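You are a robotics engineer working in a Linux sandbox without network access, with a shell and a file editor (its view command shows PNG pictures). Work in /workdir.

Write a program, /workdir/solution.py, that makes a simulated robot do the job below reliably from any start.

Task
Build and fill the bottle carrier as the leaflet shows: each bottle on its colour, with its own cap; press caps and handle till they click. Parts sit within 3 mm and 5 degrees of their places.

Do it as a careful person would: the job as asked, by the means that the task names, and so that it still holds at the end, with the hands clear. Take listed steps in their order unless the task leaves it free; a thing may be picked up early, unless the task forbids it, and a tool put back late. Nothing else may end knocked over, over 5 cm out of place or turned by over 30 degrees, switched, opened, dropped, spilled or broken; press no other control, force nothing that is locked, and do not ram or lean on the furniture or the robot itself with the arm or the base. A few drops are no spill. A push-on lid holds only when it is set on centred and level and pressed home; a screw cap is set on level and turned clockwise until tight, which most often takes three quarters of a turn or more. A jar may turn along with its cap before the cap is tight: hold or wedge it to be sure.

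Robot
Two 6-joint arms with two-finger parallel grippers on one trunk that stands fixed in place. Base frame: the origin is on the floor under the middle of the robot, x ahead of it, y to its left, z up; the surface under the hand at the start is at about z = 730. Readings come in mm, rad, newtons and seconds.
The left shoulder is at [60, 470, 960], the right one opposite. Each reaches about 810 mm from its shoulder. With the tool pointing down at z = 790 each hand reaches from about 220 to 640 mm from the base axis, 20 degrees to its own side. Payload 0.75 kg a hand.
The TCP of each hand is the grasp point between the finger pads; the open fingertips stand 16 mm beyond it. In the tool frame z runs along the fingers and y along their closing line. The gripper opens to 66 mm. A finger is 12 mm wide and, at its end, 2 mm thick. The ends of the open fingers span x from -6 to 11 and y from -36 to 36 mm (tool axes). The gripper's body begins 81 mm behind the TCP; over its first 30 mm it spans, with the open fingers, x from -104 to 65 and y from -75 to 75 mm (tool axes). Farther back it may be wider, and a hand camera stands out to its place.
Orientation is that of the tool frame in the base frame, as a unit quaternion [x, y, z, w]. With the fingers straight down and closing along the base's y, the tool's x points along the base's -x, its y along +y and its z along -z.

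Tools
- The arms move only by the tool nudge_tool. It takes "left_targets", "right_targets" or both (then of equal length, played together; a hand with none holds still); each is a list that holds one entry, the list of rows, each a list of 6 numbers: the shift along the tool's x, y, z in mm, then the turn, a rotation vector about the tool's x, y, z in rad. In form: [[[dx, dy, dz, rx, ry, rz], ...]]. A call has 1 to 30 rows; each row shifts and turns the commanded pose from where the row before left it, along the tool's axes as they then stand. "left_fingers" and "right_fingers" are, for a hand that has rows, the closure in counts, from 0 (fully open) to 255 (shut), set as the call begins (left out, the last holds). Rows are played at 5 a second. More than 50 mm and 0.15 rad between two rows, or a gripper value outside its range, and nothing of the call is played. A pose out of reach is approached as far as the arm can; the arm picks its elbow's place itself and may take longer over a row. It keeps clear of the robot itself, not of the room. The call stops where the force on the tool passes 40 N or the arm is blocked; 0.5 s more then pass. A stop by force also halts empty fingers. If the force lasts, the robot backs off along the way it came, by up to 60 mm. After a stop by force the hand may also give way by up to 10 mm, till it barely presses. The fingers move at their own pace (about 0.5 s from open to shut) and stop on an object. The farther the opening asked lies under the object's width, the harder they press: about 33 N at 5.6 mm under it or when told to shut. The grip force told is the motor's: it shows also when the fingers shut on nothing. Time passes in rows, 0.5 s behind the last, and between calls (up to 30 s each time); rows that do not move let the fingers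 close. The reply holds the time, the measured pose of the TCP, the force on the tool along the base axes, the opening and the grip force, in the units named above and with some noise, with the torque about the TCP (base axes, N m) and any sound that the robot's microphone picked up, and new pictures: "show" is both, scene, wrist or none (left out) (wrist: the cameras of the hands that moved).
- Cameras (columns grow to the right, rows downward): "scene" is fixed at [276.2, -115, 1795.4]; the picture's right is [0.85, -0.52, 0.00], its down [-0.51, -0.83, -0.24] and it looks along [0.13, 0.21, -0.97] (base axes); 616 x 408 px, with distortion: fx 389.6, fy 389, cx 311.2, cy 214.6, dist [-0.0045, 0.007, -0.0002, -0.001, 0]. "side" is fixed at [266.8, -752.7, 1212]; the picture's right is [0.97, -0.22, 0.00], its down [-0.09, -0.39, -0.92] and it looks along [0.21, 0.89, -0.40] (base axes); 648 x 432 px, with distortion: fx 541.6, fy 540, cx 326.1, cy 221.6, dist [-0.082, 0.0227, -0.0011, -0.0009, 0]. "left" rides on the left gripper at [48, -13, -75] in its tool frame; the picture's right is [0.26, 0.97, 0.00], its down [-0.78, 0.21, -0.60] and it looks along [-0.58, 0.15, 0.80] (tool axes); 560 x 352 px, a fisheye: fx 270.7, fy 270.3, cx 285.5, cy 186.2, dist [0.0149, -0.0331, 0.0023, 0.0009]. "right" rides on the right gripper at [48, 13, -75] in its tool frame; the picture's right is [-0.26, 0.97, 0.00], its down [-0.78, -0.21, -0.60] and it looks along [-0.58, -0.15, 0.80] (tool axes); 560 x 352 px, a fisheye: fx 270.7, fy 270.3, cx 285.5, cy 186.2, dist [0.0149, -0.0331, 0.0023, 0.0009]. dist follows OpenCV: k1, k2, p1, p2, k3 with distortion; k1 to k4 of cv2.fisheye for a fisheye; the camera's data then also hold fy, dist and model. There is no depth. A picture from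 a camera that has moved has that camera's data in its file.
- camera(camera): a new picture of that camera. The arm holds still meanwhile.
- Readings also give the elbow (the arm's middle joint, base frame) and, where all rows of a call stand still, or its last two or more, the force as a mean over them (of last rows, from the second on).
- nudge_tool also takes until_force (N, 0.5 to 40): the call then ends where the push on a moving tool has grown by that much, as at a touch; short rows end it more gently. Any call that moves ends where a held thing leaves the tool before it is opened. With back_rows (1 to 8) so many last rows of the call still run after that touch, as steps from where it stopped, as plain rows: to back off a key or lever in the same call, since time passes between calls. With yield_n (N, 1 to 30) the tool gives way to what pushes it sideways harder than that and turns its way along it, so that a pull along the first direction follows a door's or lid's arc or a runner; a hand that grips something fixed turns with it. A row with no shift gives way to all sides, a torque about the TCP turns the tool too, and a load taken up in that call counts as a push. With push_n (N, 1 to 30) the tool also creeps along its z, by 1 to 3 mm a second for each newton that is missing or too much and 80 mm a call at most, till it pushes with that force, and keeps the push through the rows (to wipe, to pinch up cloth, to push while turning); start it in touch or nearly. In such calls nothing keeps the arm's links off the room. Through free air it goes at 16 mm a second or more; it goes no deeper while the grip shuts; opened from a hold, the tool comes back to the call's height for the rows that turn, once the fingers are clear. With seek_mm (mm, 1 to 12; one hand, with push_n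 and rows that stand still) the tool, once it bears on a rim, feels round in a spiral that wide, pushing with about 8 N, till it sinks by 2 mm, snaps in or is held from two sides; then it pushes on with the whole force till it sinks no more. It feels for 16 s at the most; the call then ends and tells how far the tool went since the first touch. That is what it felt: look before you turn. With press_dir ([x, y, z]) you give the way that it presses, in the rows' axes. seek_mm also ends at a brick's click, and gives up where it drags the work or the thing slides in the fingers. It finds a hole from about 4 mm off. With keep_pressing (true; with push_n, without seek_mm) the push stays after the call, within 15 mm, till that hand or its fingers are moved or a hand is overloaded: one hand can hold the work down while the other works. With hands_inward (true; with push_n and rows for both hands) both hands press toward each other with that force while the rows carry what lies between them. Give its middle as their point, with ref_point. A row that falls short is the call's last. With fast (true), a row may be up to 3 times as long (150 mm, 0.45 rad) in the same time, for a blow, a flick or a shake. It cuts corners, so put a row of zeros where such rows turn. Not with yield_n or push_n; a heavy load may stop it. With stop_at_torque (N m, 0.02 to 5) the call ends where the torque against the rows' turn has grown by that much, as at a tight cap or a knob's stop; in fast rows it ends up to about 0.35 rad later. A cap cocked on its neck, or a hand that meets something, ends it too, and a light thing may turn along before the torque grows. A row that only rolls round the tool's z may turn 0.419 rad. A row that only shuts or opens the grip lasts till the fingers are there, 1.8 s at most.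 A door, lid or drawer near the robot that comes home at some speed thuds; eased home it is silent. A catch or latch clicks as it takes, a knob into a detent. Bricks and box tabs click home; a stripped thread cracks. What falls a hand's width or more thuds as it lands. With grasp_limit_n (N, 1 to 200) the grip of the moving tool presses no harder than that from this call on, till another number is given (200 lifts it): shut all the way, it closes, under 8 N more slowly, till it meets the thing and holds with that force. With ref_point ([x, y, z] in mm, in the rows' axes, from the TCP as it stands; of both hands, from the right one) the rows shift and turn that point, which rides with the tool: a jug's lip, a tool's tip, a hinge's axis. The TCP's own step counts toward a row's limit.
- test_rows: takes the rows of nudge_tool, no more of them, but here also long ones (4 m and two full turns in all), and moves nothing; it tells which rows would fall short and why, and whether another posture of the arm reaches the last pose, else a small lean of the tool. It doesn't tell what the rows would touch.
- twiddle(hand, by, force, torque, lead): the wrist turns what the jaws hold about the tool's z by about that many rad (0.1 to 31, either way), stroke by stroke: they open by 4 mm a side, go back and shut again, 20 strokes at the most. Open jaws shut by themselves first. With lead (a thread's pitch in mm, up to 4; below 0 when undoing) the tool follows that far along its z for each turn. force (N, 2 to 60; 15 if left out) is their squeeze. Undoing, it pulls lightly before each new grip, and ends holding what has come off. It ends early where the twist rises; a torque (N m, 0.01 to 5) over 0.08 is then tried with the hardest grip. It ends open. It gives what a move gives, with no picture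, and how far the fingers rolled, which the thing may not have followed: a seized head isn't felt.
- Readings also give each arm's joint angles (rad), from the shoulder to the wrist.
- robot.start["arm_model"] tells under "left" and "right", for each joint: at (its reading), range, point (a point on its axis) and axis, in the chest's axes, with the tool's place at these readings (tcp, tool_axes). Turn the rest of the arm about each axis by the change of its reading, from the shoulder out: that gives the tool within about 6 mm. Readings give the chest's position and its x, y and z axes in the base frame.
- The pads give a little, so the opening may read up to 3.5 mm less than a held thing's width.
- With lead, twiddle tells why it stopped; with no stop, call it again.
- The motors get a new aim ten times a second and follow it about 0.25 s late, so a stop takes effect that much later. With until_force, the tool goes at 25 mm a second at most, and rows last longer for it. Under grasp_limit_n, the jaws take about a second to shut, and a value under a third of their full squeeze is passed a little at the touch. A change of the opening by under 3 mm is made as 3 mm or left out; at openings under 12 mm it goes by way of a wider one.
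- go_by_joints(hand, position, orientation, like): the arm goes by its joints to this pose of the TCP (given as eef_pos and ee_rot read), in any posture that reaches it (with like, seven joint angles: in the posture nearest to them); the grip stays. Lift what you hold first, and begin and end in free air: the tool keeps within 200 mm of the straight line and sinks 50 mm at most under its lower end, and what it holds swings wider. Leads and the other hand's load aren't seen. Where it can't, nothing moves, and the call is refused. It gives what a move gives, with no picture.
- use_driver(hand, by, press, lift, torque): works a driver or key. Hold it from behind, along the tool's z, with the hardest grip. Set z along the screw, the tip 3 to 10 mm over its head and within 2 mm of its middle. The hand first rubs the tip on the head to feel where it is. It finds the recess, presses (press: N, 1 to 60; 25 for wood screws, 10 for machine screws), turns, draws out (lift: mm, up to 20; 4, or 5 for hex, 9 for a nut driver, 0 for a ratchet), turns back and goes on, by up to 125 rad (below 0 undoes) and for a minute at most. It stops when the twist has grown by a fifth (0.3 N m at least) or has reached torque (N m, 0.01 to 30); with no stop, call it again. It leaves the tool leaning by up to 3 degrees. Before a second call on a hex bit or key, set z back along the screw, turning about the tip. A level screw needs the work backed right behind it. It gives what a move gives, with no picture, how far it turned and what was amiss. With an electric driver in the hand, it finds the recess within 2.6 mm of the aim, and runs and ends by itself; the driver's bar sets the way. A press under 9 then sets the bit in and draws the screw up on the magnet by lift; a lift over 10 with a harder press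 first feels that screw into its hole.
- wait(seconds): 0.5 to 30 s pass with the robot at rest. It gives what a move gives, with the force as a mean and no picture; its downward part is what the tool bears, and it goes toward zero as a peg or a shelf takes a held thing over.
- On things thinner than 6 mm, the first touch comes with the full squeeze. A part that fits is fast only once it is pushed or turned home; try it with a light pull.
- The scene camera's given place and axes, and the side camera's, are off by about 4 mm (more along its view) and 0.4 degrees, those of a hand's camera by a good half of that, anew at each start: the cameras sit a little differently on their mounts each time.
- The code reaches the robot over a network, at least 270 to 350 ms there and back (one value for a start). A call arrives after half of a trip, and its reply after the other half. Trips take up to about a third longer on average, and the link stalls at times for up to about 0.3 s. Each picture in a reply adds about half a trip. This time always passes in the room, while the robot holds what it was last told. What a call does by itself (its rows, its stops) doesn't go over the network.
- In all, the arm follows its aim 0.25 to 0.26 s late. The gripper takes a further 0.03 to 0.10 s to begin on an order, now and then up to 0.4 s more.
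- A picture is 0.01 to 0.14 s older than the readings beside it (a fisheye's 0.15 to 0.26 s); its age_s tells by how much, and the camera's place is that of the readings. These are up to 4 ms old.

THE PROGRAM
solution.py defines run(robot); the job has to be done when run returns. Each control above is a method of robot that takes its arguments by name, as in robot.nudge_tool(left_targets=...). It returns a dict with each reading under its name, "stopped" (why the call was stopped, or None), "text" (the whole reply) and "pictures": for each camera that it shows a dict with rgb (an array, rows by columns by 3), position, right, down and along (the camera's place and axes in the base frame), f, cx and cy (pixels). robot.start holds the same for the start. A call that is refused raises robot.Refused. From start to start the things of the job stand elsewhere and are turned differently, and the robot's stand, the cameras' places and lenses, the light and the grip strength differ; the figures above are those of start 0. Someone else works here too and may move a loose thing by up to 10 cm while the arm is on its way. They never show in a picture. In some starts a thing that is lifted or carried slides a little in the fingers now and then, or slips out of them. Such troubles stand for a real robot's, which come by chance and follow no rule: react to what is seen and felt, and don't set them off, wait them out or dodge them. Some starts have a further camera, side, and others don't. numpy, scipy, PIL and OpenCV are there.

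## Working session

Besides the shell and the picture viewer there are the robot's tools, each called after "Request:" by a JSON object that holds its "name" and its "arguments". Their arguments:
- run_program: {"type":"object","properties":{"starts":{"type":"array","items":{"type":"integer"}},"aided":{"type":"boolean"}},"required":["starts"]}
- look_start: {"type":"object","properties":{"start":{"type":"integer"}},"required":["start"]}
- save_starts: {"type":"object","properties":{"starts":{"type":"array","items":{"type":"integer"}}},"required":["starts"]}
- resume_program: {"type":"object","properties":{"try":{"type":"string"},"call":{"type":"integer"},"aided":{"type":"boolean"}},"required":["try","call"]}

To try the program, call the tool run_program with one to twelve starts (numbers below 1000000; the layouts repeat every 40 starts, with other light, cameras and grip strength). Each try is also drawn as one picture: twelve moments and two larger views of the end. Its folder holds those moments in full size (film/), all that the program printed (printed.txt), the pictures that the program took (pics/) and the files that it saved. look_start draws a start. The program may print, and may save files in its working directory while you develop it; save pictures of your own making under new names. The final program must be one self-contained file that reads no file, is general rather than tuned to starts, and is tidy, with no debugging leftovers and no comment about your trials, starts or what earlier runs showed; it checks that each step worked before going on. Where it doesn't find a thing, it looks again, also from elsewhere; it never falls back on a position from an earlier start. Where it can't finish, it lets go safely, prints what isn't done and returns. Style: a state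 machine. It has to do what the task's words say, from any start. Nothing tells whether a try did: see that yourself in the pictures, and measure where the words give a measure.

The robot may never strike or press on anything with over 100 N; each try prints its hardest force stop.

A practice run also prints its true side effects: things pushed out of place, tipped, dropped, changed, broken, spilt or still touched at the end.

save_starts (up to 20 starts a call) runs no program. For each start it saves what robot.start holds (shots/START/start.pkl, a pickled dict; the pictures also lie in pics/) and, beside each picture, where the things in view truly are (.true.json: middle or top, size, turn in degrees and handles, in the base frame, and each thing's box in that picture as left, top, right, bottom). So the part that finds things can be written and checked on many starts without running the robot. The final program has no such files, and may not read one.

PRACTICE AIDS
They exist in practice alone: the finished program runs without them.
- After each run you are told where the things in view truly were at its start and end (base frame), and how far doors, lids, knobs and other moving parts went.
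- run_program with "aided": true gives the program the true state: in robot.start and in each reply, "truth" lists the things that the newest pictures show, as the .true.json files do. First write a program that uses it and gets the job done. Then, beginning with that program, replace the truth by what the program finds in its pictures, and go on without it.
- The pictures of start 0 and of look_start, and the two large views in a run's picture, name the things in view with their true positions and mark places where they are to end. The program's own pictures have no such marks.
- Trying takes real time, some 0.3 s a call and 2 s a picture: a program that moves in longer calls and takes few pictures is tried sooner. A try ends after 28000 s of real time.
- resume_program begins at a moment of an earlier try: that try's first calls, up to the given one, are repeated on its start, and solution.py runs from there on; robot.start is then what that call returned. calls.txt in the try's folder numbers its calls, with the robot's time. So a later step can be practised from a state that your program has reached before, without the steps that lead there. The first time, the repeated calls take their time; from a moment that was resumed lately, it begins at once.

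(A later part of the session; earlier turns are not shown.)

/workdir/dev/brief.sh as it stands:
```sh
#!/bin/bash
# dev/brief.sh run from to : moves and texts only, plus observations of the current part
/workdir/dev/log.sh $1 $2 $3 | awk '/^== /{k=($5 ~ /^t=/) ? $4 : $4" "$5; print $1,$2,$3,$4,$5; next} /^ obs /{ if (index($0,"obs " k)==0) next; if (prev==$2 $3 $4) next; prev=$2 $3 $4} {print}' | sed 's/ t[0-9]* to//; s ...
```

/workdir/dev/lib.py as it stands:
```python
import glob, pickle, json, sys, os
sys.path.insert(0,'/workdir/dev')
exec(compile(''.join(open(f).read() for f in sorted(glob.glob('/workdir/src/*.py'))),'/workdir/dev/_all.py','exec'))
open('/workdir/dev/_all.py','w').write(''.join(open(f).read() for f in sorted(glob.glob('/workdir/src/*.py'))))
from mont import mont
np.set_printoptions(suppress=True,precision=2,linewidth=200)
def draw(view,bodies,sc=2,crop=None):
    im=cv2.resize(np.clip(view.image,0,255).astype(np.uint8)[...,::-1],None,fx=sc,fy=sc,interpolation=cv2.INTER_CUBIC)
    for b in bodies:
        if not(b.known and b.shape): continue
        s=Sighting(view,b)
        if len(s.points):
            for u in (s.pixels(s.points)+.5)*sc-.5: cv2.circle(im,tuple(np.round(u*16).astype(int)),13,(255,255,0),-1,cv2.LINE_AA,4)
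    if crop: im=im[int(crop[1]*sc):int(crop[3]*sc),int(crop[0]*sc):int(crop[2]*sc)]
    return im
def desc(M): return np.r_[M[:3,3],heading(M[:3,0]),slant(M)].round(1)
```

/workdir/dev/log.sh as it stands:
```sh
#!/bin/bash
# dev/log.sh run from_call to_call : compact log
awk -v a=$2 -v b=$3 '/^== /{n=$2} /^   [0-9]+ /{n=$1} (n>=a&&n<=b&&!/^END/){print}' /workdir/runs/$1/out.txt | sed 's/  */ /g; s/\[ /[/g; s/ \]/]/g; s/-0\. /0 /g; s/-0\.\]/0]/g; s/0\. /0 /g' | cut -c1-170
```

```bash
cd /workdir; dev/brief.sh 035_start29 238 345 150 | head -120
```

```text
 238 r [432 -59 798] err [-0.4 0 0.3] 0.4d F [0 2 -3] 
== 238 hand_over name plate
 obs name plate 0239r q=0.97 [0.4 0.9 -0.3 0.2 1.6 1.3]
 240 l [300 330 1000] err [0.2 -0.5 0.4] 0.3d F [2 -2 -1] 
 241 r [362 6 1039] err [-1.2 0.8 -1] 0.4d F [4 5 0] 
 obs name plate 0242r q=0.83 [0 0.1 -0.1 0.4 0 0.2]
 244 l fingers 150 w 27.1 F 0.0
 245 l [394 93 1114] err [0.3 3 -1.3] 0.4d F [-5 3 -1] 
 obs name plate 0246l q=0.88 [-3.8 0.2 -2.3 -0.2 -0.6 -0.6]
 247 l [377 51 1082] err [0.6 1 -2.2] 0.2d F [0 0 2] 
 obs name plate 0248l q=0.81 [-0.2 0.3 -0.5 0 -0.3 0.1]
 249 l [371 35 1068] err [0 -0.2 -1.8] 0.4d F [0 0 1] 
 250 l [371 35 1068] err [-0.7 0.6 -3.8] 0.7d F [-1 0 0] 
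 251 l [371 35 1068] err [0 0.2 -0.1] 0.7d F [-4 3 -1] 
 252 l fingers 254 w 2.6 F 33.1
 253 r fingers 150 w 26.7 F 0.0
 254 r [331 -45 1099] err [1.3 1.4 -2.8] 0.3d F [3 5 0] 
 255 r [300 -330 1000] err [0.2 -0.6 0.1] 0.2d F [3 2 1] 
== 255 carry name plate
 256 l [243 32 877] err [-0.9 0.4 -0.8] 0.2d F [1 0 1] [1.5 2.7 74.2]
 257 r [364 -57 892] err [-0.5 0.7 -0.7] 0.4d F [-5 -5 1] 
 258 r fingers 0 w 65.7 F 0.1
 obs name plate 0260l+0261r q=0.93 [-0.8 1 -0.4 0.9 0 0.2]
 262 l [243 33 841] err [0.9 0.7 3.4] 0.1d F [0 3 10] [1.3 4.4 42.4]
 obs name plate 0263l+0264r q=0.86 [1.3 1 0 1.1 -1.4 0]
== 264 insert name plate
 265 l [238 33 836] err [5 -1.1 8.1] 1.1d F [2 -1 5] [3.7 3.9 42.2]
 266 l [238 33 836] err [3.3 -4.3 6.8] 1.8d F [2 1 17] [7.5 2.2 41]
 267 l [238 33 836] err [-0.3 -4.8 5.8] 1.7d F [0 -1 19] [7.9 -2 40]
 268 l [238 33 836] err [-1.9 -4.8 5.6] 1.7d F [2 -3 21] [7.7 -3.3 39.8]
 269 l [238 33 836] err [-9.4 -5.3 2.8] 1.0d F [-2 -4 25] [7.8 -10.9 36.8]
 270 l [238 33 836] err [-8.6 -6.1 2.7] 2.1d F [-3 -8 27] [8.1 -8.6 36.6]
 271 l [238 33 836] err [-0.8 -6.8 4] 4.7d F [-2 -10 25] [8.4 0.8 38]
insert: something is in the way of the left hand
== 271 recover name plate
 272 l [236 26 842] err [-1.7 2.2 1.4] 0.4d F [2 -5 -1] [6 -1 41.3]
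== 272 carry name plate
 273 l [243 33 877] err [-0.3 1 0.8] 0.3d F [0 0 0] [1 3.3 75.8]
 obs name plate 0275l+0276r q=0.90 [8.3 -2.2 1.4 -2.1 -10.4 0.4]
 277 l [243 36 840] err [0.9 0 2.8] 0.2d F [-1 2 10] [2 4.4 41.8]
 obs name plate 0278l+0279r q=0.89 [2.7 0.5 0.4 0.5 -3 0]
== 279 insert name plate
 280 l [238 36 834] err [4.8 -0.8 7.8] 1.0d F [2 0 6] [3.1 3.9 41.8]
 281 l [238 36 834] err [3.6 -2.4 7.3] 1.7d F [2 1 17] [5.4 2.4 41.5]
 282 l [238 36 834] err [2.6 -3.5 6.3] 1.6d F [2 0 19] [6.6 1.3 40.5]
 283 l [238 36 834] err [1.3 -3.8 6] 1.6d F [0 -1 22] [6.7 -0.1 40.2]
 284 l [238 36 834] err [-9.9 -5.8 1.3] 1.7d F [1 -4 23] [8.5 -12.1 35.3]
 285 l [238 36 834] err [-8.7 -6.4 0.8] 0.8d F [-4 -2 31] [8.4 -9.7 34.8]
 286 l [238 36 834] err [-7.9 -6.1 0.3] 2.2d F [-7 -2 37] [7.5 -7.8 34.2]
insert: something is in the way of the left hand
== 286 recover name plate
 287 l [230 30 841] err [-3.1 4.8 -3.9] 0.9d F [1 -2 0] [2.2 -11.3 36]
== 287 carry name plate
 288 l [243 36 875] err [-0.6 0.1 -2] 0.4d F [0 -1 2] [2 2.9 73]
 obs name plate 0290l+0291r q=0.93 [7.8 -0.5 2 -0.5 -10.2 0]
 292 l [244 38 837] err [1.9 -0.1 3.8] 0.5d F [-2 3 9] [2.2 5.7 42.8]
 obs name plate 0293l+0294r q=0.95 [2.2 0.3 0 0.4 -2.4 0.1]
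== 294 insert name plate
 295 l [239 39 832] err [6 -2.9 7.3] 1.3d F [2 2 12] [5.2 5.3 41.4]
 296 l [239 39 832] err [4.4 -3.2 7.1] 1.5d F [3 -2 19] [5.8 3.5 41.2]
 297 l [239 39 832] err [-4 -3.4 4.9] 1.6d F [-1 0 19] [6 -6.2 38.9]
 298 l [239 39 832] err [-7.5 -5.2 2.3] 1.1d F [-1 -2 21] [7.4 -9.2 36.3]
 299 l [239 39 832] err [-6.6 -6.3 1.4] 0.7d F [-6 2 35] [8 -7.9 35.3]
 300 l [239 39 832] err [-7.1 -6.3 0.1] 2.4d F [-7 1 34] [7.2 -7.2 34]
 301 l [239 39 832] err [-6.7 -6.4 -0.7] 3.2d F [-8 1 36] [7 -6.3 33.1]
insert: something is in the way of the left hand
== 301 recover name plate
 302 l [231 32 838] err [-2.4 2.3 -1.4] 0.5d F [2 -3 0] [4.5 -8.9 38.6]
== 302 put_down name plate
 304 l [536 82 828] err [-1.5 0.9 -5.4] 0.7d F [0 -1 2] 
 305 l [536 82 793] err [-2.2 1.5 -4.9] 0.6d F [0 0 1] 
 306 l [536 82 787] err [-1 0.3 1] 0.2d F [-3 4 11] 2
 307 l fingers 150 w 26.7 F 0.0
 308 l [533 84 850] err [-1.4 -2.4 -1] 0.6d F [0 0 -2] 
== 308 locate name plate
 309 r [300 -330 1000] err [3.1 -0.3 0.3] 0.4d F [3 2 0] 
 310 l [467 156 973] err [-2.4 -2.2 -1.2] 0.6d F [4 -4 0] 
 311 l fingers 0 w 65.7 F 0.0
 312 r [438 -54 984] err [-0.7 -0.2 -0.5] 0.3d F [-4 -5 -1] 
 obs name plate 0313l q=0.77 [1.1 -0.9 -0.8 -0.2 0.8 -0.3]
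 obs name plate 0314r q=1.00 [-0.2 -0.1 -0.9 -0.1 -0.9 0]
 obs name plate 0313l+0314r q=0.88 [0 -0.2 -0.1 -0.1 -0.1 -0.2]
 obs name plate 0313l q=0.74 [0.1 0 0 0 0.1 0]
 obs name plate 0314r q=1.00 [-0.1 -0.1 0 0 -0.1 0]
== 314 choose name plate
== 314 grasp name plate
 316 l fingers 150 w 26.7 F 0.2
 317 l [533 85 864] err [-2.7 -0.8 -3] 0.6d F [-6 5 0] 
 obs name plate 0318l q=0.84 [0.1 -0.9 0.1 -0.9 0.1 1.2]
 319 l [537 83 811] err [-3.2 1.7 -5.5] 0.7d F [-4 5 1] 
 obs name plate 0320l q=0.92 [-0.8 1.1 -0.1 0.9 0.6 -1]
 321 l [538 82 789] err [-1.2 -0.9 -0.7] 0.3d F [0 0 1] 
 322 l [538 82 789] err [-0.5 1.5 -3] 0.8d F [-2 3 0] 
 323 l [538 82 789] err [-1.7 0 -4.3] 0.6d F [-6 6 2] 
 324 l [538 82 789] err [-0.7 1 -4.7] 0.6d F [-5 4 1] 
 325 l fingers 254 w 2.6 F 32.6
 326 l [539 83 825] err [0.2 0.5 -1.5] 0.4d F [2 -1 -3] 
== 326 carry name plate
 328 l [245 34 873] err [-1.9 1.1 -0.4] 0.3d F [0 -1 2] [0.9 1.4 74.6]
 329 r [365 -57 892] err [-2.6 1.8 -0.6] 0.5d F [0 0 1] 
 obs name plate 0331l+0332r q=0.84 [2.7 -1.8 -2.5 -0.3 -1.5 -1.4]
 333 l [244 34 839] err [0.4 -0.3 3.7] 0.2d F [-1 3 9] [2.3 4.1 42.7]
 obs name plate 0334l+0335r q=0.94 [0.4 0.6 0.1 0.6 -0.4 -0.2]
== 335 insert name plate
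 336 l [239 34 834] err [5 -4.5 7.2] 1.6d F [1 0 12] [7.4 4.1 41.3]
 337 l [239 34 834] err [3 -4.6 7.2] 1.5d F [2 -3 13] [7.4 2 41.3]
 338 l [239 34 834] err [0.7 -4.1 6.5] 1.4d F [1 -5 18] [6.8 -0.5 40.5]
 339 l [239 34 834] err [-1.7 -4.1 6.1] 1.4d F [1 -3 22] [6.6 -3.1 40.2]
 340 l [239 34 834] err [-9.2 -5.7 2.3] 0.9d F [-2 -6 26] [7.9 -10.6 36.3]
 341 l [239 34 834] err [-9.7 -6.3 1.3] 1.8d F [-4 -7 27] [8 -10 35.2]
 342 l [239 34 834] err [-10 -6.7 0.5] 3.6d F [-8 -8 30] [7.8 -9 34.4]
insert: something is in the way of the left hand
== 342 recover name plate
 343 l [228 27 840] err [-2.6 2.2 -1] 0.4d F [1 -4 -3] [5.5 -11.7 39]
== 343 carry name plate
 344 l [244 33 875] err [-1.6 1.1 -2.9] 0.5d F [0 0 2] [0.9 1.8 72.1]
 obs name plate 0346l+0347r q=0.72 [8.5 0.5 1.7 0 -9.5 -0.9]
```

```bash
cd /workdir; ls runs/035_start29 runs/035_start29/film
```

```text
runs/035_start29:
calls.txt
ck
film
film.png
log.pkl
out.txt
ov
pics
printed.txt
solution.py

runs/035_start29/film:
00_0s.png
01_37s.png
02_73s.png
03_101s.png
04_138s.png
05_177s.png
06_250s.png
07_312s.png
08_394s.png
09_507s.png
10_629s.png
11_762s.png
```

```bash
cd /workdir; dev/brief.sh 035_start30 143 230 150 | head -120
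```

```text
 143 r [463 -187 963] err [0 -0.6 -0.4] 0.2d F [0 0 -2] 
== 143 locate short divider
 145 l [300 330 1000] err [-0.3 -0.2 -1.1] 0.2d F [0 0 -2] 
 146 r [382 -257 971] err [0.1 -0.6 0.1] 0.2d F [4 2 1] 
 147 r fingers 0 w 65.9 F 0.0
 149 l [387 -41 980] err [1.4 -1.1 -0.1] 0.2d F [-4 6 0] 
 obs short divider 0150r q=0.91 [0 0 0 0 0 0]
 obs short divider 0151l q=0.89 [0 0 0 0 0 0]
 obs short divider 0150r q=0.91 [0 -0.1 0 0 0 0]
 obs short divider 0151l q=0.89 [0 0 0 0 0 0]
 obs short divider 0150r+0151l q=0.43 REJ 
 153 l [300 330 1000] err [-0.1 0.7 -1.4] 0.2d F [3 -2 0] 
 154 r [464 -294 971] err [-1.2 2.2 -0.6] 0.2d F [-5 -1 -2] 
 156 l [387 -41 980] err [-1.1 -0.6 -1.1] 0.3d F [-4 6 -1] 
 obs short divider 0157r q=0.87 [0 0 0 0 0 0]
 obs short divider 0158l q=0.89 [0 0 0 0 0 0]
 obs short divider 0157r q=0.85 [0 0 0 0 0 -0.1]
 obs short divider 0158l q=0.88 [0.1 0 0 0 0 0.1]
 obs short divider 0157r+0158l q=0.48 [0.2 1.2 15.7 1.2 -0.4 -5.7]
 obs short divider 0157r q=0.92 [0 -0.1 0 -0.1 0 0.1]
 obs short divider 0158l q=0.70 [0.1 0.1 0 0.1 0 -0.1]
 obs short divider 0157r q=0.85 [0 0 0 0 0 -0.1]
 obs short divider 0158l q=0.88 [0.1 0 0 0 0 0]
 160 l [300 330 1000] err [-0.7 1 -1.7] 0.1d F [3 -2 0] 
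 161 r [462 -326 886] err [0.5 0.3 1.2] 0.5d F [4 2 0] 
 obs short divider 0162r q=0.89 [-0.1 0.2 0 0 0 0.1]
 163 r [492 -350 886] err [-0.6 0.5 -0.3] 0.1d F [-4 -1 -1] 
 obs short divider 0164r q=0.83 [0 0 0 0 0 0]
== 164 choose short divider
== 164 grasp short divider
 166 r [510 -326 846] err [0.4 -1.6 0.3] 0.1d F [-5 -2 1] 
 obs short divider 0167r q=0.65 REJ 
 168 r [507 -322 793] err [5.3 -5.5 4.1] 1.5d F [-1 -2 6] 
 obs short divider 0169r q=0.93 [0.5 1 -0.8 1.6 0.5 -0.7]
 170 r [506 -319 772] err [4.9 -0.9 5.1] 0.9d F [-4 -3 10] 
 171 r [506 -319 772] err [5.6 -0.7 4.9] 0.8d F [0 -2 13] 
 172 r [506 -319 772] err [4.5 -0.1 5.6] 1.1d F [3 -2 14] 
 173 r [506 -319 772] err [3.3 0.6 5.9] 1.4d F [2 -2 17] 
 174 r [506 -319 772] err [3 1.1 6.1] 1.8d F [0 -3 20] 
 175 r [506 -319 772] err [2.9 1.6 6.1] 1.8d F [3 -1 23] 
 176 r [506 -319 772] err [2.5 1.7 5.9] 1.8d F [4 0 28] 
grasp: something is in the way of the right hand
== 176 recover short divider
 177 r [509 -318 848] err [-1.6 4.2 -1] 0.7d F [0 -1 -3] 
== 177 locate short divider
 178 r [414 -345 971] err [-1.4 1 1.3] 0.5d F [5 2 2] 
 obs short divider 0179r q=0.41 REJ 
 180 r [485 -400 971] err [-0.2 1 -3.9] 0.7d F [-5 0 -1] 
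 obs short divider 0181r q=0.80 [-0.1 0.2 0 0 0 0]
== 181 choose short divider
== 181 grasp short divider
grasp: the right arm has no free way
== 182 recover short divider
== 182 locate short divider
 183 r [419 -344 971] err [1.7 0.9 -0.5] 0.3d F [5 2 0] 
 obs short divider 0184r q=0.90 [0 -0.1 0 0 0 0]
 185 r [466 -324 885] err [-3.1 0.7 -1.5] 0.7d F [-4 -2 0] 
 obs short divider 0186r q=0.92 [0.1 0.1 0 0 0 0.1]
 187 r [511 -351 885] err [0 -0.8 -1.5] 0.5d F [-4 -1 1] 
 obs short divider 0188r q=0.77 [0.1 0 0 0 0 0]
== 188 choose short divider
== 188 grasp short divider
 190 r [519 -310 843] err [-0.8 1.6 -0.4] 0.1d F [-6 -3 1] 
 obs short divider 0191r q=0.98 [0.6 0.3 0.2 0.1 0 -0.2]
 192 r [515 -312 791] err [20.8 5.6 34.9] 5.7d F [0 1 32] 
grasp: the right arm did not get where it was sent
== 193 recover short divider
 194 r [534 -306 897] err [0.1 -0.8 1.4] 0.2d F [0 0 -2] 
== 194 locate short divider
 195 r [420 -342 971] err [0.7 -1 1.4] 0.3d F [4 2 0] 
 obs short divider 0196r q=0.44 REJ 
== 196 choose short divider
== 196 grasp short divider
 198 r [528 -311 844] err [-0.3 1.6 -0.6] 0.1d F [-7 -2 -1] 
 obs short divider 0199r q=0.99 [0.5 0.2 2.2 0.1 0 0.1]
 200 r [527 -314 791] err [20.2 5.2 34.5] 5.4d F [0 0 30] 
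grasp: the right arm did not get where it was sent
== 201 recover short divider
 202 r [545 -308 896] err [0.1 -0.1 1] 0.3d F [1 -1 -3] 
== 202 locate short divider
 203 r [431 -343 971] err [0.5 0.2 0.4] 0.4d F [6 1 0] 
 obs short divider 0204r q=0.37 REJ 
 205 r [490 -326 883] err [-0.6 -1.9 -1.7] 0.5d F [-3 0 0] 
 obs short divider 0206r q=0.95 [-0.1 0.4 0 0 0 0.1]
 207 r [520 -350 883] err [-0.1 -0.7 -0.9] 0.2d F [-3 -1 1] 
 obs short divider 0208r q=0.84 [0.2 0 0 0 0 0]
== 208 choose short divider
== 208 grasp short divider
 210 r [538 -311 839] err [0.2 0.6 -0.6] 0.3d F [-5 -2 1] 
 obs short divider 0211r q=1.00 [0.3 0.2 0 0.1 0.1 0.1]
 212 r [537 -314 786] err [16.4 5.1 30.2] 4.6d F [-6 -2 26] 
grasp: the right arm did not get where it was sent
== 213 recover short divider
 214 r [552 -308 887] err [-0.1 -0.2 -0.4] 0.3d F [1 0 -2] 
== 214 locate short divider
 215 r [444 -342 971] err [-0.2 0.2 1.3] 0.3d F [4 2 0] 
 obs short divider 0216r q=0.88 [0 0.2 0 0 0 0]
== 216 choose short divider
== 216 grasp short divider
 218 r [538 -311 839] err [1.1 0.6 -1.3] 0.3d F [-6 -2 0] 
 obs short divider 0219r q=0.99 [0.4 0.1 1 0 0 0]
 220 r [538 -314 786] err [18.3 5.7 31] 4.7d F [-3 0 24] 
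grasp: the right arm did not get where it was sent
== 221 recover short divider
```

```bash
cd /workdir; cat src/g_scene.py src/f_search.py
```

```text
# ---------------------------------------------------------------------------------------------------- the scene

STIR = spread(2.0, 0.0, 0.0, 1.0)  # how far a thing on the table may have shifted unnoticed


class Scene:
    """The arms and the things of the job, and the ways to find and follow them in pictures."""

    def __init__(self, robot, hear):
        self.belief = belief = Belief()
        self.left, self.right = self.arms = [Arm(robot, belief, name, hear) for name in ("left", "right")]
        self.left.fellow, self.right.fellow = self.right, self.left
        self.room = Body(belief, "room", room_shape(), local=np.eye(4))
        self.carrier = carrier = Body(belief, "carrier", carrier_shape())
        self.kit = Body(belief, "blue tray", kit_shape())
        self.tray = Body(belief, "white tray", tray_shape((-128, 128), (-116.5, 116.5)))
        self.boards = [LongDivider(belief, carrier), *(ShortDivider(belief, carrier, x) for x in GROOVES),
                       Plate(belief, carrier)]
        self.bottles = [Bottle(belief, colour, carrier) for colour in COLOURS]
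        self.caps = [Cap(belief, colour, bottle) for colour, bottle in zip(COLOURS, self.bottles)]
        self.handle = Handle(belief, carrier)
        self.parts = [*self.boards, *self.bottles, *self.caps, self.handle]

    def look(self, *arms, skip=()):
        """Takes pictures, and fits the nearest things in them to keep the arms calibrated."""
        views = [arm.view() for arm in arms]
        for view in views:
            eye = view.camera.pose()[:3, 3]
            near = [body for body in (self.carrier, *self.parts) if body.known and body not in skip
                    and body.parent not in self.bottles and self.belief.exposure(body, view) > 0.3]
            near.sort(key=lambda body: norm(apply(body.pose(), body.shape.skin) - eye, axis=1).min())
            for body in near[:4]:
                self.belief.observe(body, [view], 0.7)
        return views

    def look_over(self, part, target, swing, distance):
        """Pictures of a place where the part may be, from both sides as far as the arms reach."""
        near, far = sorted(self.arms, key=lambda arm: norm(target - arm.shoulder))
        arms = [near] if near.peer(target, swing, 60, distance) else []
        if any(far.watch(target, heading(target - far.shoulder), 50, distance + extra) for extra in (40, 160)):
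            arms.append(far)
        return self.look(*arms, skip=[part])

    def track(self, body, views, doubt, axes=None, scales=(1, 3, 8), enough=0.8):
        """Fits the body near its believed pose, allowing it more and more of a move. Returns how well it fits: 0 if
        it is not there, None if it is out of view. A faint fit counts only if more leeway does not shift it."""
        before, merits, places, fits = self.belief.save(), [], [], []
        for number, scale in enumerate(scales):
            body.loosen(scale * doubt, axes)
            if (quality := self.belief.observe(body, views, 0)) is not None:
                merits.append(quality - 0.06 * number)
                places.append(body.middle())
                fits.append(self.belief.save())
            self.belief.restore(before)
            if quality is None or merits[-1] > enough:
                break
        if not fits:
            return None
        steady = len(fits) > 1 and norm(places[0] - places[-1]) < 1
        if max(merits) < (0.4 if steady else 0.55):
            return 0
        self.belief.restore(fits[np.argmax(merits)])
        return max(merits)

    def missing(self, body, view):
        """Fits the body to the picture, and tells whether it is unknown or plainly not where it was."""
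        if not body.known:
            return True
        shown = self.belief.exposure(body, view)
        return shown > 0.3 and not self.track(body, [view], STIR / 8, scales=(1, 12)) and shown > 0.55

    def floor_at(self, point):
        """The height of the tray's floor or the table under a point."""
        for tray in (self.kit, self.tray):
            if tray.known and tray.shape.distance(apply(inv(tray.pose()), [(*point[:2], TABLE + 2)]))[0] < 0:
                return TABLE + TRAY_FLOOR
        return TABLE

    def overlap(self, part):
        """How deep the part would reach into other things than the trays."""
        skip = *part.load(), self.kit, self.tray, self.room
        return -self.belief.clearance([(part.shape, np.eye(4))], [part.pose()], skip)[0]

    def search(self, body, view, poses, least=0.75):
        """Looks all over a picture for a body that stands upright."""
        def fit(pose):
            round_part = isinstance(body, Round)
            if round_part and self.tray.known:
                pose = upright(pose, self.floor_at(pose[:3, 3]))
            self.belief.discover(body, view, pose, spread(60, 0.3, 0.05, 0 if round_part else 20))
            quality = self.belief.observe(body, [view], least) or 0
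            shown = self.belief.exposure(body, view) > (0.55 if body is not self.carrier else 0.4)
            return quality if quality > least and shown and not (round_part and self.overlap(body) > 4) else 0

        with body.ignored():
            poses = Clues(view, body).by_colour(poses)
        return self.belief.best_of(poses, fit)

    def search_carrier(self, view):
        return self.search(self.carrier, view, grid((220, 720), (-220, 300), 10, [TABLE], range(0, 360, 10)))

    def search_kit(self, view):
        """Looks for the blue tray. Its clips then tell where to look for the boards and the handle."""
        if self.search(self.kit, view, grid((380, 720), (-460, -40), 10, [TABLE], range(-130, -45, 5)), 0.8):
            for part, clip in zip((*self.boards, self.handle), KIT_CLIPS):
                part.reset(self.kit, shift(*clip, TRAY_FLOOR), spread(1, 0.3, 0.4 if part is self.handle else 1, 0.7))
            self.handle.loosen(np.radians([0, 0, 0, 2.7, 0, 0]), self.handle.pose())

    def search_tray(self, view):
        """Looks for the white tray round the bottles."""
        x, y, _ = np.transpose([bottle.pose()[:3, 3] for bottle in self.bottles])
        self.tray.reset(None, shift(np.sort(x)[-2] - 93, np.median(y), TABLE), spread(9, 0, 0, 3))
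        if self.belief.exposure(self.tray, view) < 0.4 or (self.belief.observe(self.tray, [view], 0.75) or 0) < 0.75:
            self.tray.local = None

    def take_stock(self, view):
        """Refines what is known with this picture and looks in it for what is not, or is not where it was."""
        if self.missing(self.carrier, view):
            self.search_carrier(view)
        if not self.kit.known:
            self.search_kit(view)
        for body in (*self.boards, self.handle, self.tray):
            self.missing(body, view)
        for bottle in sorted(self.bottles, key=lambda bottle: not bottle.known):
            if not bottle.done and self.missing(bottle, view):
                self.search(bottle, view, grid((220, 740), (60, 640), 6, [TABLE + TRAY_FLOOR]), 0.7)
        if not self.tray.known and all(bottle.known for bottle in self.bottles):
            self.search_tray(view)
        for cap in self.caps:
            if self.tray.known and not cap.done and self.missing(cap, view):
                self.search(cap, view, grid((200, 720), (0, 640), 4, [TABLE + 3]))

    def rummage(self, part, views, place, reach):
        """Looks for a part that may lie in any way within reach of a place."""
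        def fit(pose):
            self.belief.discover(part, views[0], pose, spread(8, 8, 5, 5))
            self.belief.observe(part, views)
            part.loosen(part.shake, shift(*part.middle()))
            quality = self.belief.observe(part, views) or 0
            return (quality - 0.65) * search.evidence() ** 0.5 if quality > 0.7 else 0

        with part.ignored():
            search = Rummage(views, part)
            poses = search.likeliest(place, reach)
        found = self.belief.best_of(poses, fit)
        part.fallen |= found
        return found

    def examine(self, part):
        """Whether a part that was found from afar also shows from near by: first afresh, then from other sides."""
        target, found = part.middle(), False
        for swing in (0, 55, -55):
            if not (views := self.look_over(part, target, swing, 160 + part.shape.bounds()[1])):
                continue
            if not found:
                found = self.rummage(part, views, target, 40)
            elif (self.track(part, views, part.shake) or 0) > 0.7:
                return True
        part.local = None
        return False

    def find_carrier(self, first):
        """Finds the carrier again after it has moved, with this arm's camera or else with the other's."""
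        for arm in (first, first.fellow):
            if arm.peer(self.carrier.pose()[:3, 3], 0, 62, 260):
                view = arm.view()
                if self.track(self.carrier, [view], STIR) or self.search_carrier(view):
                    return
        raise Setback("the carrier is not to be found")

    def circle_carrier(self, arm, distance):
        """Lets the arm see the carrier in several postures, which settles the offsets of its joints."""
        target = self.carrier.pose()[:3, 3] + [0, 0, 20]
        for swing, elevation in ((0, 50), (55, 65), (-55, 65)):
            if arm.peer(target, swing, elevation, distance):
                view = arm.view()
                arm.linkage.doubt_more()
                self.belief.observe(arm.hand, [view])
                self.track(self.carrier, [view], STIR / 4, scales=(1, 10, 30))

    def close_in(self, arm, body, hold, doubt):
        """Brings the open fingers round the body, looking on the way. False if it is not as it was believed to be."""
        aloft = body.parent is arm.fellow.hand
        for distance in (75, 22):
            grasp = body.pose() @ hold
            stop = shift(*(distance * unit([0, 0, not aloft] - grasp[:3, 2]))) @ grasp
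            if distance == 75:
                arm.travel(arm.raised(stop, 0))
            else:
                arm.move(stop)
            views = self.look(arm, skip=[body])
            if not self.track(body, views, doubt) or gap(body.pose() @ hold, grasp)[0] > 15:
                return False
            if distance == 75 and body in self.caps and body.fallen and body.mistaken(*views):
                return False
        if aloft:
            arm.meet(body.pose() @ hold)
        else:
            arm.settle(body.pose() @ hold, 1.2)
        return True

    def review(self, part):
        """Looks with both cameras how the part and what bears it stand now."""
        views = self.look(*self.arms, skip=[part, part.home, self.carrier])
        self.track(self.carrier, views, STIR / 2)
        if part.home is not self.carrier:
            self.track(part.home, views, spread(0.5), scales=(1, 3))
        if not part.clicked and not self.track(part, views, part.shake / 10, scales=(1, 10, 30, 80), enough=0.6):
            raise Setback(f"the {part.name} is not where it was left")


# ---------------------------------------------------------------------------------------------------- searching

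FARTHEST = 670.0  # beyond this x the arms cannot pick anything up


def placed(points, poses):
    return points @ poses[:, :3, :3].swapaxes(1, 2) + poses[:, None, :3, 3]


def grid(x, y, step, heights, yaws=(0,)):
    """Upright poses all over a patch of the table."""
    cells = np.array(list(product(np.arange(*x, step), np.arange(*y, step), heights)))
    poses = np.repeat([turn("z", yaw) for yaw in yaws], len(cells), 0)
    poses[:, :3, 3] = np.tile(cells, (len(yaws), 1))
    return poses


def peaks(body, poses, merits, count, apart, least):
    """The best poses of the body that are so far apart."""
    corners = body.shape.skin[:: len(body.shape.skin) // 4]
    marks = placed(np.r_[corners * [0, 0, 1] if isinstance(body, Round) else corners, [(0, 0, 30)]], poses)
    merits, best = merits.copy(), []
    while len(best) < count and merits.max(initial=0) > least:
        best.append(merits.argmax())
        merits[norm(marks - marks[best[-1]], axis=2).max(1) < apart] = 0
    return poses[best]


class Clues:
    """What one picture says for and against each of very many poses of a body."""

    def __init__(self, view, body):
        self.view, self.body, self.shape, self.belief = view, body, body.shape, body.belief
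        self.eye = view.camera.pose()[:3, 3]
        self.colours = {name: cv2.GaussianBlur(view.colour(name), (0, 0), 2) for name, _, _ in body.shape.patches}
        self.unexplained = np.ones(view.grain.shape[:2], np.float32)
        for other in self.belief.solids():
            sighting = Sighting(view, other)
            for pixel, (x, y) in zip(sighting.pixels(sighting.points), 3 * sighting.normals):
                cv2.line(self.unexplained, *np.round([pixel + (y, -x), pixel - (y, -x)]).astype(int), 0, 4)
        self.edges = {blur: smear(view.grain * self.unexplained[..., None], blur) for blur in (3.5, 2.0)}

    def in_sight(self, points):
        """Which points the picture shows, and not in front of a larger thing of the body's colour."""
        shown = self.belief.visible(self.view, points, self.body, solid=False)
        for other in self.belief.solids():
            if self.shape.colour and other.shape.colour == self.shape.colour:
                if other.shape.bounds()[1] > self.shape.bounds()[1]:
                    back = inv(other.pose())
                    shown &= ~other.shape.hides(apply(back, self.eye), apply(back, 2 * points - self.eye), 10)
        return shown

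    def plain(self, poses):
        """At which poses most of the body shows. A flat one must not be seen edge-on, as any line would suit it."""
        middle = self.shape.bounds()[0]
        core = placed(0.7 * self.shape.skin[:: len(self.shape.skin) // 24] + 0.3 * middle, poses)
        facing = abs((unit(placed(middle[None], poses)[:, 0] - self.eye) * poses[:, :3, 1]).sum(1))
        shown = self.in_sight(core.reshape(-1, 3)).reshape(len(poses), -1).mean(1) > 0.5
        return shown & (isinstance(self.body, Round) | (facing > 0.2))

    def tint(self, poses):
        """How well the colours suit each pose."""
        return sum(weight * sample(self.colours[name], self.view.pixels(placed(points, poses))).mean(1)
                   for name, points, weight in self.shape.patches)

    def contour(self, poses, blur, count):
        """How well so many points of the outline suit the edges that no other body explains."""
        relative = (inv(self.view.camera.pose()) @ poses).astype(np.float32)
        points, directions = self.shape.sketch(inv(relative)[:, :3, 3], count)
        pixels = self.view.project(placed(points, relative))
        x, y = np.moveaxis(unit(self.view.project(placed(points + directions, relative)) - pixels), -1, 0)
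        agreement = (sample(self.edges[blur], pixels) * np.dstack([y * y - x * x, -2 * x * y])).sum(2)
        return np.clip(agreement, -0.1, 0.35).mean(1)

    def own_points(self):
        """For each point of the outline at the believed pose, whether no other body explains it."""
        sighting = Sighting(self.view, self.body)
        return sample(self.unexplained, sighting.pixels(sighting.points)[None])[0]

    def by_colour(self, poses):
        """The likeliest of the poses, by their colours alone."""
        blocks = [block[self.in_sight(placed(self.shape.bounds()[0][None], block)[:, 0])]
                  for block in np.array_split(poses, len(poses) // 8000 + 1)]
        poses, merits = np.concatenate(blocks), np.concatenate([self.tint(block) for block in blocks])
        likely = merits > merits.max(initial=0) / 3
        return peaks(self.body, poses[likely], merits[likely], 3, 30, 0.1)


class Rummage:
    """The search in several pictures at once for a part that may lie in any way."""

    def __init__(self, views, part):
        self.part, self.belief = part, part.belief
        self.middle, self.radius = part.shape.bounds()
        self.clues = [Clues(view, part) for view in views]

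    def scatter(self, place, reach):
        """Blocks of poses within reach of a place, on the table or on other things."""
        step = min(self.radius / 5, 10)
        cells = grid(*(place[:2, None] + [-reach, reach]), step, TABLE + np.array([3, 28, 52, 68, 108]))
        above = self.belief.distance(cells[:, :3, 3] + [0, 0, 8])
        cells = cells[(above > -4) & (above < 16 + self.radius / 5) & (cells[:, 0, 3] < FARTHEST)]
        cells = cells[np.any([clues.in_sight(cells[:, :3, 3] + [0, 0, self.radius / 3]) for clues in self.clues], 0)]
        for rest, yaws in self.part.rests:
            points = apply(rest, self.part.shape.skin)
            foot = *(points.min(0) + points.max(0))[:2] / 2, points[:, 2].min()
            for yaw in yaws:
                yield cells @ (turn("z", yaw) @ inv(shift(*foot)) @ rest)

    def merits(self, poses, blur, count):
        return sum(clues.contour(poses, blur, count) + 0.3 * clues.tint(poses) for clues in self.clues)

    def plausible(self, poses):
        """Which poses are within reach and in plain view, bear on something and do not reach far into it."""
        points = placed(self.part.shape.skin[:: len(self.part.shape.skin) // 24], poses)
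        gaps = self.belief.distance(points.reshape(-1, 3), self.part.load()).reshape(len(poses), -1).min(1)
        plain = np.any([clues.plain(poses) for clues in self.clues], 0)
        return plain & (points[..., 0].mean(1) < FARTHEST) & (gaps > -14) & (gaps < 20)

    def likeliest(self, place, reach):
        """Sifts the poses by a rough outline, and lets the best of them wander to where they suit better."""
        poses, merits = np.zeros((0, 4, 4)), np.zeros(0)
        for block in self.scatter(place, reach):
            poses, merits = np.r_[poses, block], np.r_[merits, self.merits(block, 3.5, 28)]
            best = np.argsort(-merits)[:10000]
            poses, merits = poses[best], merits[best]
        poses = peaks(self.part, poses, merits, 200, self.radius / 4, 0.05)
        if not len(poses):
            return []
        for blur, size in ((3.5, 1), (3.5, 0.6), (2.0, 0.4), (2.0, 0.25), (2.0, 0.15)):
            steps = size * spread(6, 6, 8, 8) * self.belief.random.standard_normal((60, 6))
            nudges = shift(*self.middle) @ np.array([np.eye(4), *map(screw, steps)]) @ shift(*-self.middle)
            merits = np.array([self.merits(poses @ nudge, blur, 60) for nudge in nudges])
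            poses = poses @ nudges[merits.argmax(0)]
        return peaks(self.part, poses, merits.max(0) * self.plausible(poses), 8, self.radius / 5, 0.1)

    def evidence(self):
        """How many points of the outline speak for the part's believed pose."""
        own = np.concatenate([clues.own_points() for clues in self.clues])
        return own.sum() * (2 * own.sum() > len(own) and self.plausible(self.part.pose()[None])[0])
```

View /workdir/runs/035_start30/film.png

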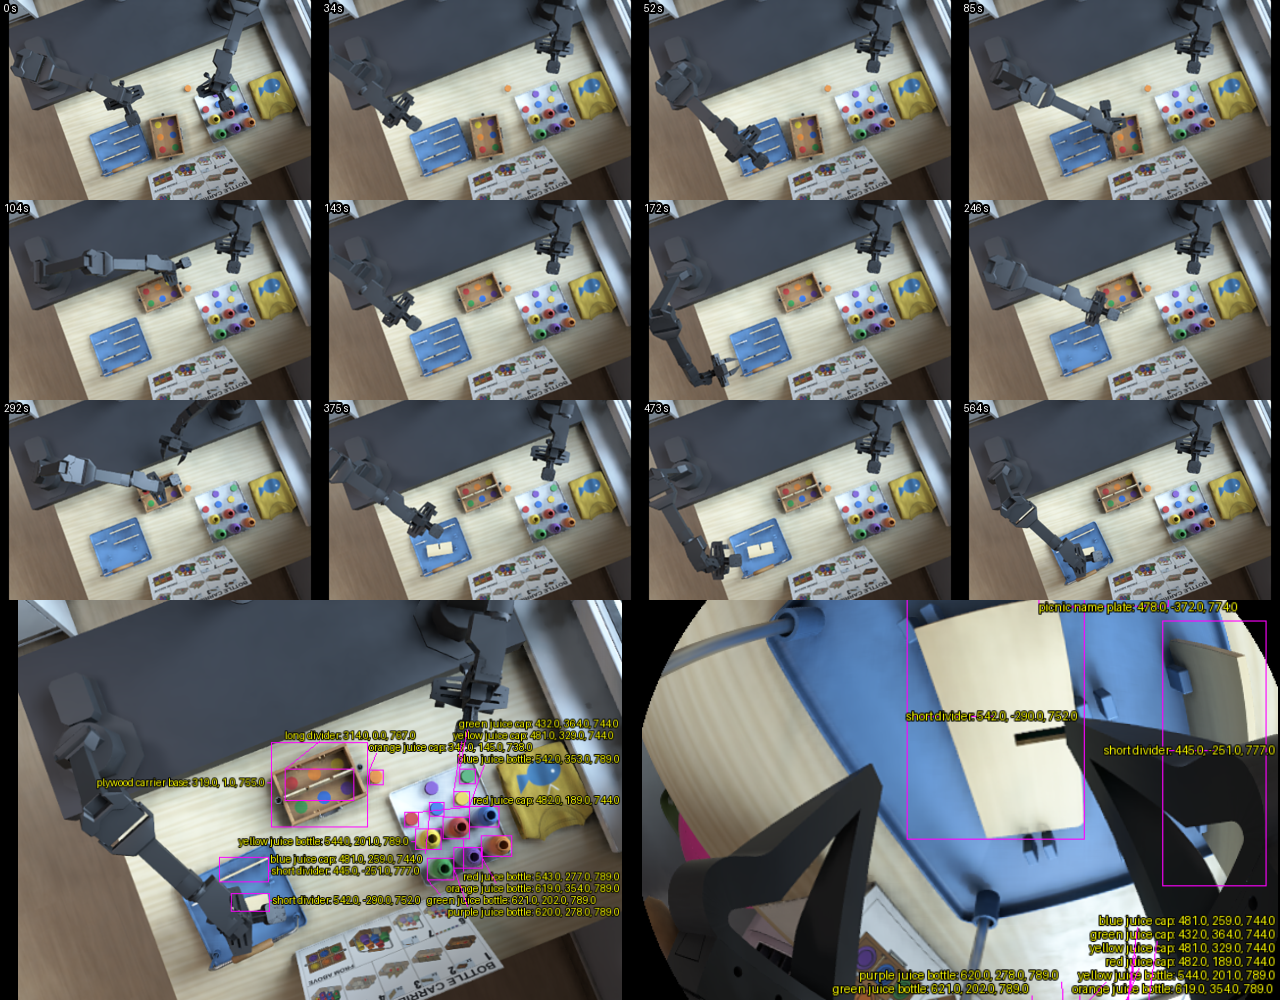

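```bash
cd /workdir; cat dev/ck.py; ls runs/035_start30/ck | tr '\n' ' '; sed -n 1,200p dev/wrap.py
```

```text
"""load a checkpoint offline"""
from lib import *
import __main__
def ckload(path):
    st=pickle.load(open(os.path.dirname(path)+'/start.pkl','rb'))
    class Rb: start=st; Refused=KeyError
    import lib
    class U(pickle.Unpickler):
        def persistent_load(s,i): return Rb if i=='robot' else getattr(lib,i[6:])
    return U(open(path,'rb')).load()[0]
def calls(run):
    """{call number: (name,args,reply)}"""
    L=pickle.load(open(run+'/log.pkl','rb')); first=int([l for l in open(run+'/out.txt') if l.startswith('==')][0].split()[1])
    return {first+i:x for i,x in enumerate(L) if i}
def pic_view(job,C,n,mounts={}):
    name=C[n][1]['camera']; a=getattr(job,name); p=C[n][2]['pictures'][name]; st=job.left.robot.start
    m=inv(shift(*a.shoulder)@a.reading(st))@camera_pose(st['pictures'][name])
    a.linkage.angles=a.linkage.solve(shift(*-a.shoulder)@camera_pose(p)@inv(m))
    return View(p,a.camera)
def fresh(j):
    """today's shapes for an old checkpoint"""
    n=Job(j.left.robot)
    for a,b in zip(j.belief.bodies,n.belief.bodies):
        if 'hand' in a.name.split(): a.shape=gripper_shape(round(getattr(j,a.name.split()[0]).width*2)/2)
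        else: a.shape=b.shape
    return j

SKIP=('belief','robot','seat','holds','picks','rim','eye','limbs','span','scene','hear','shape','origin')
def renew(old):
    job=Job(old.left.robot); m={id(a):b for a,b in zip(old.belief.bodies,job.belief.bodies)}; m.update({id(a):b for a,b in zip(old.arms,job.arms)})
    job.belief.cov=old.belief.cov
    for a,b in [*zip(old.belief.bodies,job.belief.bodies),*zip(old.arms,job.arms),(old,job)]:
        for k,v in vars(a).items():
            if k in SKIP or (a is old and isinstance(v,list)) or (k=='opening' and not isinstance(b,Arm)): continue
            setattr(b,k,m.get(id(v),v))
    for a in job.arms: a.hand.shape=gripper_shape(round(a.width*2)/2)
    return job
0000_wake.pkl 0010_orient.pkl 0021_survey.pkl 0030_draw.pkl 0046_calibrate.pkl 0046_draw.pkl 0061_choose.pkl 0061_grasp.pkl 0071_carry.pkl 0077_recover.pkl 0078_locate.pkl 0093_choose.pkl 0093_grasp.pkl 0104_carry.pkl 0113_insert.pkl 0122_release.pkl 0126_check.pkl 0126_choose.pkl 0126_grasp.pkl 0136_carry.pkl 0142_recover.pkl 0143_locate.pkl 0164_choose.pkl 0164_grasp.pkl 0176_recover.pkl 0177_locate.pkl 0181_choose.pkl 0181_grasp.pkl 0182_locate.pkl 0182_recover.pkl 0188_choose.pkl 0188_grasp.pkl 0193_recover.pkl 0194_locate.pkl 0196_choose.pkl 0196_grasp.pkl 0201_recover.pkl 0202_locate.pkl 0208_choose.pkl 0208_grasp.pkl 0213_recover.pkl 0214_locate.pkl 0216_choose.pkl 0216_grasp.pkl start.pkl 

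# ======== practice wrapper (not part of the final program)
import pickle, sys, os, time, io, traceback
np.set_printoptions(suppress=True,precision=1,linewidth=200)
RESUME=None; UNTIL=None; EXP=None; DROP=None
#OPTIONS
class Proxy:
    def __init__(s,robot):
        s.r=robot; s.start=robot.start; s.Refused=robot.Refused; s.log=[('start',{},robot.start)]; s.n=0; s.t=0
    def __getattr__(s,name):
        def f(**k):
            s.n+=1
            try: r=getattr(s.r,name)(**k)
            except s.Refused as e: print('   REFUSED',name,e); s.log.append((name,k,e)); raise
            s.log.append((name,k,r)); s.t=r.get('time_s',s.t); s.last=r
            x=[l for l in r['text'].split('\n') if l and not l.startswith(('left_','right_','chest','time_s','left j','right j','stops so far'))] if name!='camera' else ''
            if x: print('   TXT',s.n,x)
            return r
        return f
import builtins
def print(*a,**k):
    e=sys.exc_info()[0]
    if e and e is not Setback and 'Refused' not in e.__name__: builtins.print('BUG',traceback.format_exc())
    builtins.print(*a,**k)
def _d(M): return np.r_[M[:3,3],heading(M[:3,0]),slant(M)]
def _e(M): return unscrew(M)*[1,1,1,57.3,57.3,57.3]
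PX=None; VIEWS=[]
_obs=Belief.observe
def _observe(self,body,views,least=0.45):
    b=body.pose().copy(); q=_obs(self,body,views,least)
    if q is not None: print(f'      obs {body.name} {"+".join(v.tag for v in views)} q={q:.2f}{"" if q>=least else " REJ"}',_e(inv(b)@body.pose()) if q>=least else '')
    return q
Belief.observe=_observe
def _flush():
    os.makedirs('ov',exist_ok=True)
    while VIEWS:
        v=VIEWS.pop(); im=cv2.resize(np.clip(v.image,0,255).astype(np.uint8)[...,::-1],None,fx=1.5,fy=1.5,interpolation=cv2.INTER_CUBIC)
        for b in v.camera.belief.solids():
            if b.name in('room','forearm'): continue
            s=Sighting(v,b)
            if len(s.points):
                for u in (s.pixels(s.points)+.5)*1.5-.5: cv2.circle(im,tuple(np.round(u*16).astype(int)),11,(255,255,0),-1,cv2.LINE_AA,4)
        cv2.imwrite(f'ov/{v.tag}.jpg',im,[1,88])
_vi=View.__init__
def _vinit(self,p,c):
    _vi(self,p,c); self.tag=f'{PX.n:04d}{c.name[0]}'
    if OVERLAY and PX.n: VIEWS.append(self)
View.__init__=_vinit
OVERLAY=globals().get('OVERLAY',True)
_pl=Arm.play
JOB=None; DROPPED=[]; RNG=None
def _play(self,rows,**o):
    _flush(); p=JOB and JOB.part
    if DROP and not o and JOB.state=='carry' and p.arm is self and p.held() and len(rows)>5 and p not in DROPPED:
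        DROPPED.append(p)
        if DROP(p,RNG):
            k=int(RNG.integers(1,max(2,int(.7*len(rows))))); _pl(self,rows[:k]); print('EMULATED DROP',p.name,self.pose()[:3,3].round(),k,len(rows))
            _pl(self,rows[k:k+2],**{self.name+'_fingers':int(max(0,(66-p.width-8)/.259))}); _pl(self,[[0.]*6]*2); self.call('wait',seconds=1); _pl(self,[[0.]*6]*2,**{self.name+'_fingers':255})
            print('   TRUTH',[(t['name'],t['centre'],t.get('tilt')) for t in PX.last.get('truth') or [] if all(w in t['name'] for w in p.name.split())])
            JOB.setbacks=0; self.anchor(); raise Setback('emulated slip')
    _pl(self,rows,**o)
    if o: print(f'   {PX.n} {self.name[0]} fingers',o.get(self.name+'_fingers'),'w',self.width,'F',PX.last[self.name+'_gripper_force'])
Arm.play=_play
_mv=Arm.drive
def _drive(self,*poses,**k):
    _flush(); _mv(self,*poses,**k); P=self.pose(); T=poses[-1]; held=[b for b in self.belief.bodies if b.parent is self.hand and isinstance(b,Part)]
    print(f'   {PX.n} {self.name[0]} t{PX.t:.0f} to',T[:3,3].round(),'err',self.miss(),f'{gap(P,T)[1]:.1f}d F',np.array(PX.last[self.name+'_force']).round(),k.get('push') or '',*[('part',b.error()[:3,3]) [1] for b in held if b.home.known and norm(b.error()[:2,3])<20])
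Arm.drive=_drive
class _P(pickle.Pickler):
    def persistent_id(s,o):
        if isinstance(o,Proxy): return 'robot'
        if type(o).__name__=='method': return 'robot'
        if isinstance(o,type) and o.__name__ in globals() and globals()[o.__name__] is o: return 'class:'+o.__name__
class _U(pickle.Unpickler):
    def persistent_load(s,i): return PX if i=='robot' else globals()[i[6:]]
def _load(path):
    old,n=_U(open(path,'rb')).load(); job=Job(PX); PX.n=n
    keep=[i for i,b in enumerate(old.belief.bodies) if b.name!='scene']; ix=np.concatenate([np.arange(6*i,6*i+6) for i in keep]); old.belief.cov=old.belief.cov[np.ix_(ix,ix)]; old.belief.bodies=[old.belief.bodies[i] for i in keep]
    m={id(a):b for a,b in zip(old.belief.bodies,job.belief.bodies)}; m.update({id(a):b for a,b in zip(old.arms,job.arms)})
    tr=lambda v: m.get(id(v),v)
    job.belief.cov=old.belief.cov; job.belief.random=old.belief.random
    for a,b in [*zip(old.belief.bodies,job.belief.bodies),*zip(old.arms,job.arms),(old,job)]:
        for k,v in vars(a).items():
            if k in('belief','robot','seat','holds','picks','origin','rim','eye','limbs','span','scene','hear') or k=='shape' or (k=='opening' and not isinstance(b,Arm)) or (a is old and isinstance(v,list) and k not in('log',)) : continue
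            setattr(b,k,tr(v))
    for a in job.arms: a.hand.shape=gripper_shape(round(a.width*2)/2)
    return job
def run(robot):
    global PX,JOB,RNG
    real=sys.stdout; sys.stdout=open('out.txt','w',buffering=1); PX=Proxy(robot); t0=time.time(); job=None
    try:
        global RESUME
        if isinstance(RESUME,list):
            def when(p):
                n=os.path.basename(p)[:4].lstrip('0'); return [float(l.split('t=')[1].split()[0]) for l in open(os.path.dirname(p)+'/../out.txt') if l.startswith(f'== {n} ')][0]
            RESUME=min(RESUME,key=lambda p:abs(when(p)-robot.start['time_s']))
        if RESUME:
            PX.start=pickle.load(open(os.path.dirname(RESUME)+'/start.pkl','rb')); job=_load(RESUME)
        else: job=Job(PX)
        JOB=job; RNG=np.random.default_rng(int(PX.start['pictures']['left']['rgb'].sum())+PX.n)
        os.makedirs('ck',exist_ok=True); pickle.dump(PX.start,open('ck/start.pkl','wb'))
        if EXP: EXP(job); job.state=None
        while job.state:
            _flush(); name=job.part.name if job.part else ''
            print(f'== {PX.n} {job.state} {name} t={PX.t:.0f} real={time.time()-t0:.0f} cpu={time.process_time():.0f}')
            if UNTIL and eval(UNTIL): break
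            _P(open(f'ck/{PX.n:04d}_{job.state}.pkl','wb')).dump((job,PX.n))
            if job.state=='check': p=job.part; print('CHECK',p.name,p.seated(),p.clicked,_e(p.error()),_e(p.home.error())[:3] if isinstance(p,Cap) else '')
            job.step()
        _flush()
    except Exception: traceback.print_exc(file=sys.stdout); traceback.print_exc(file=real)
    finally:
        pickle.dump(PX.log,open('log.pkl','wb'))
        if job:
            for b in job.belief.solids(): print('END',b.name,_d(b.pose()))
            for a in job.arms: print('END',a.name,np.degrees(a.linkage.local),a.linkage.parent.local[:3,3]-a.shoulder)
        sys.stdout=real
```

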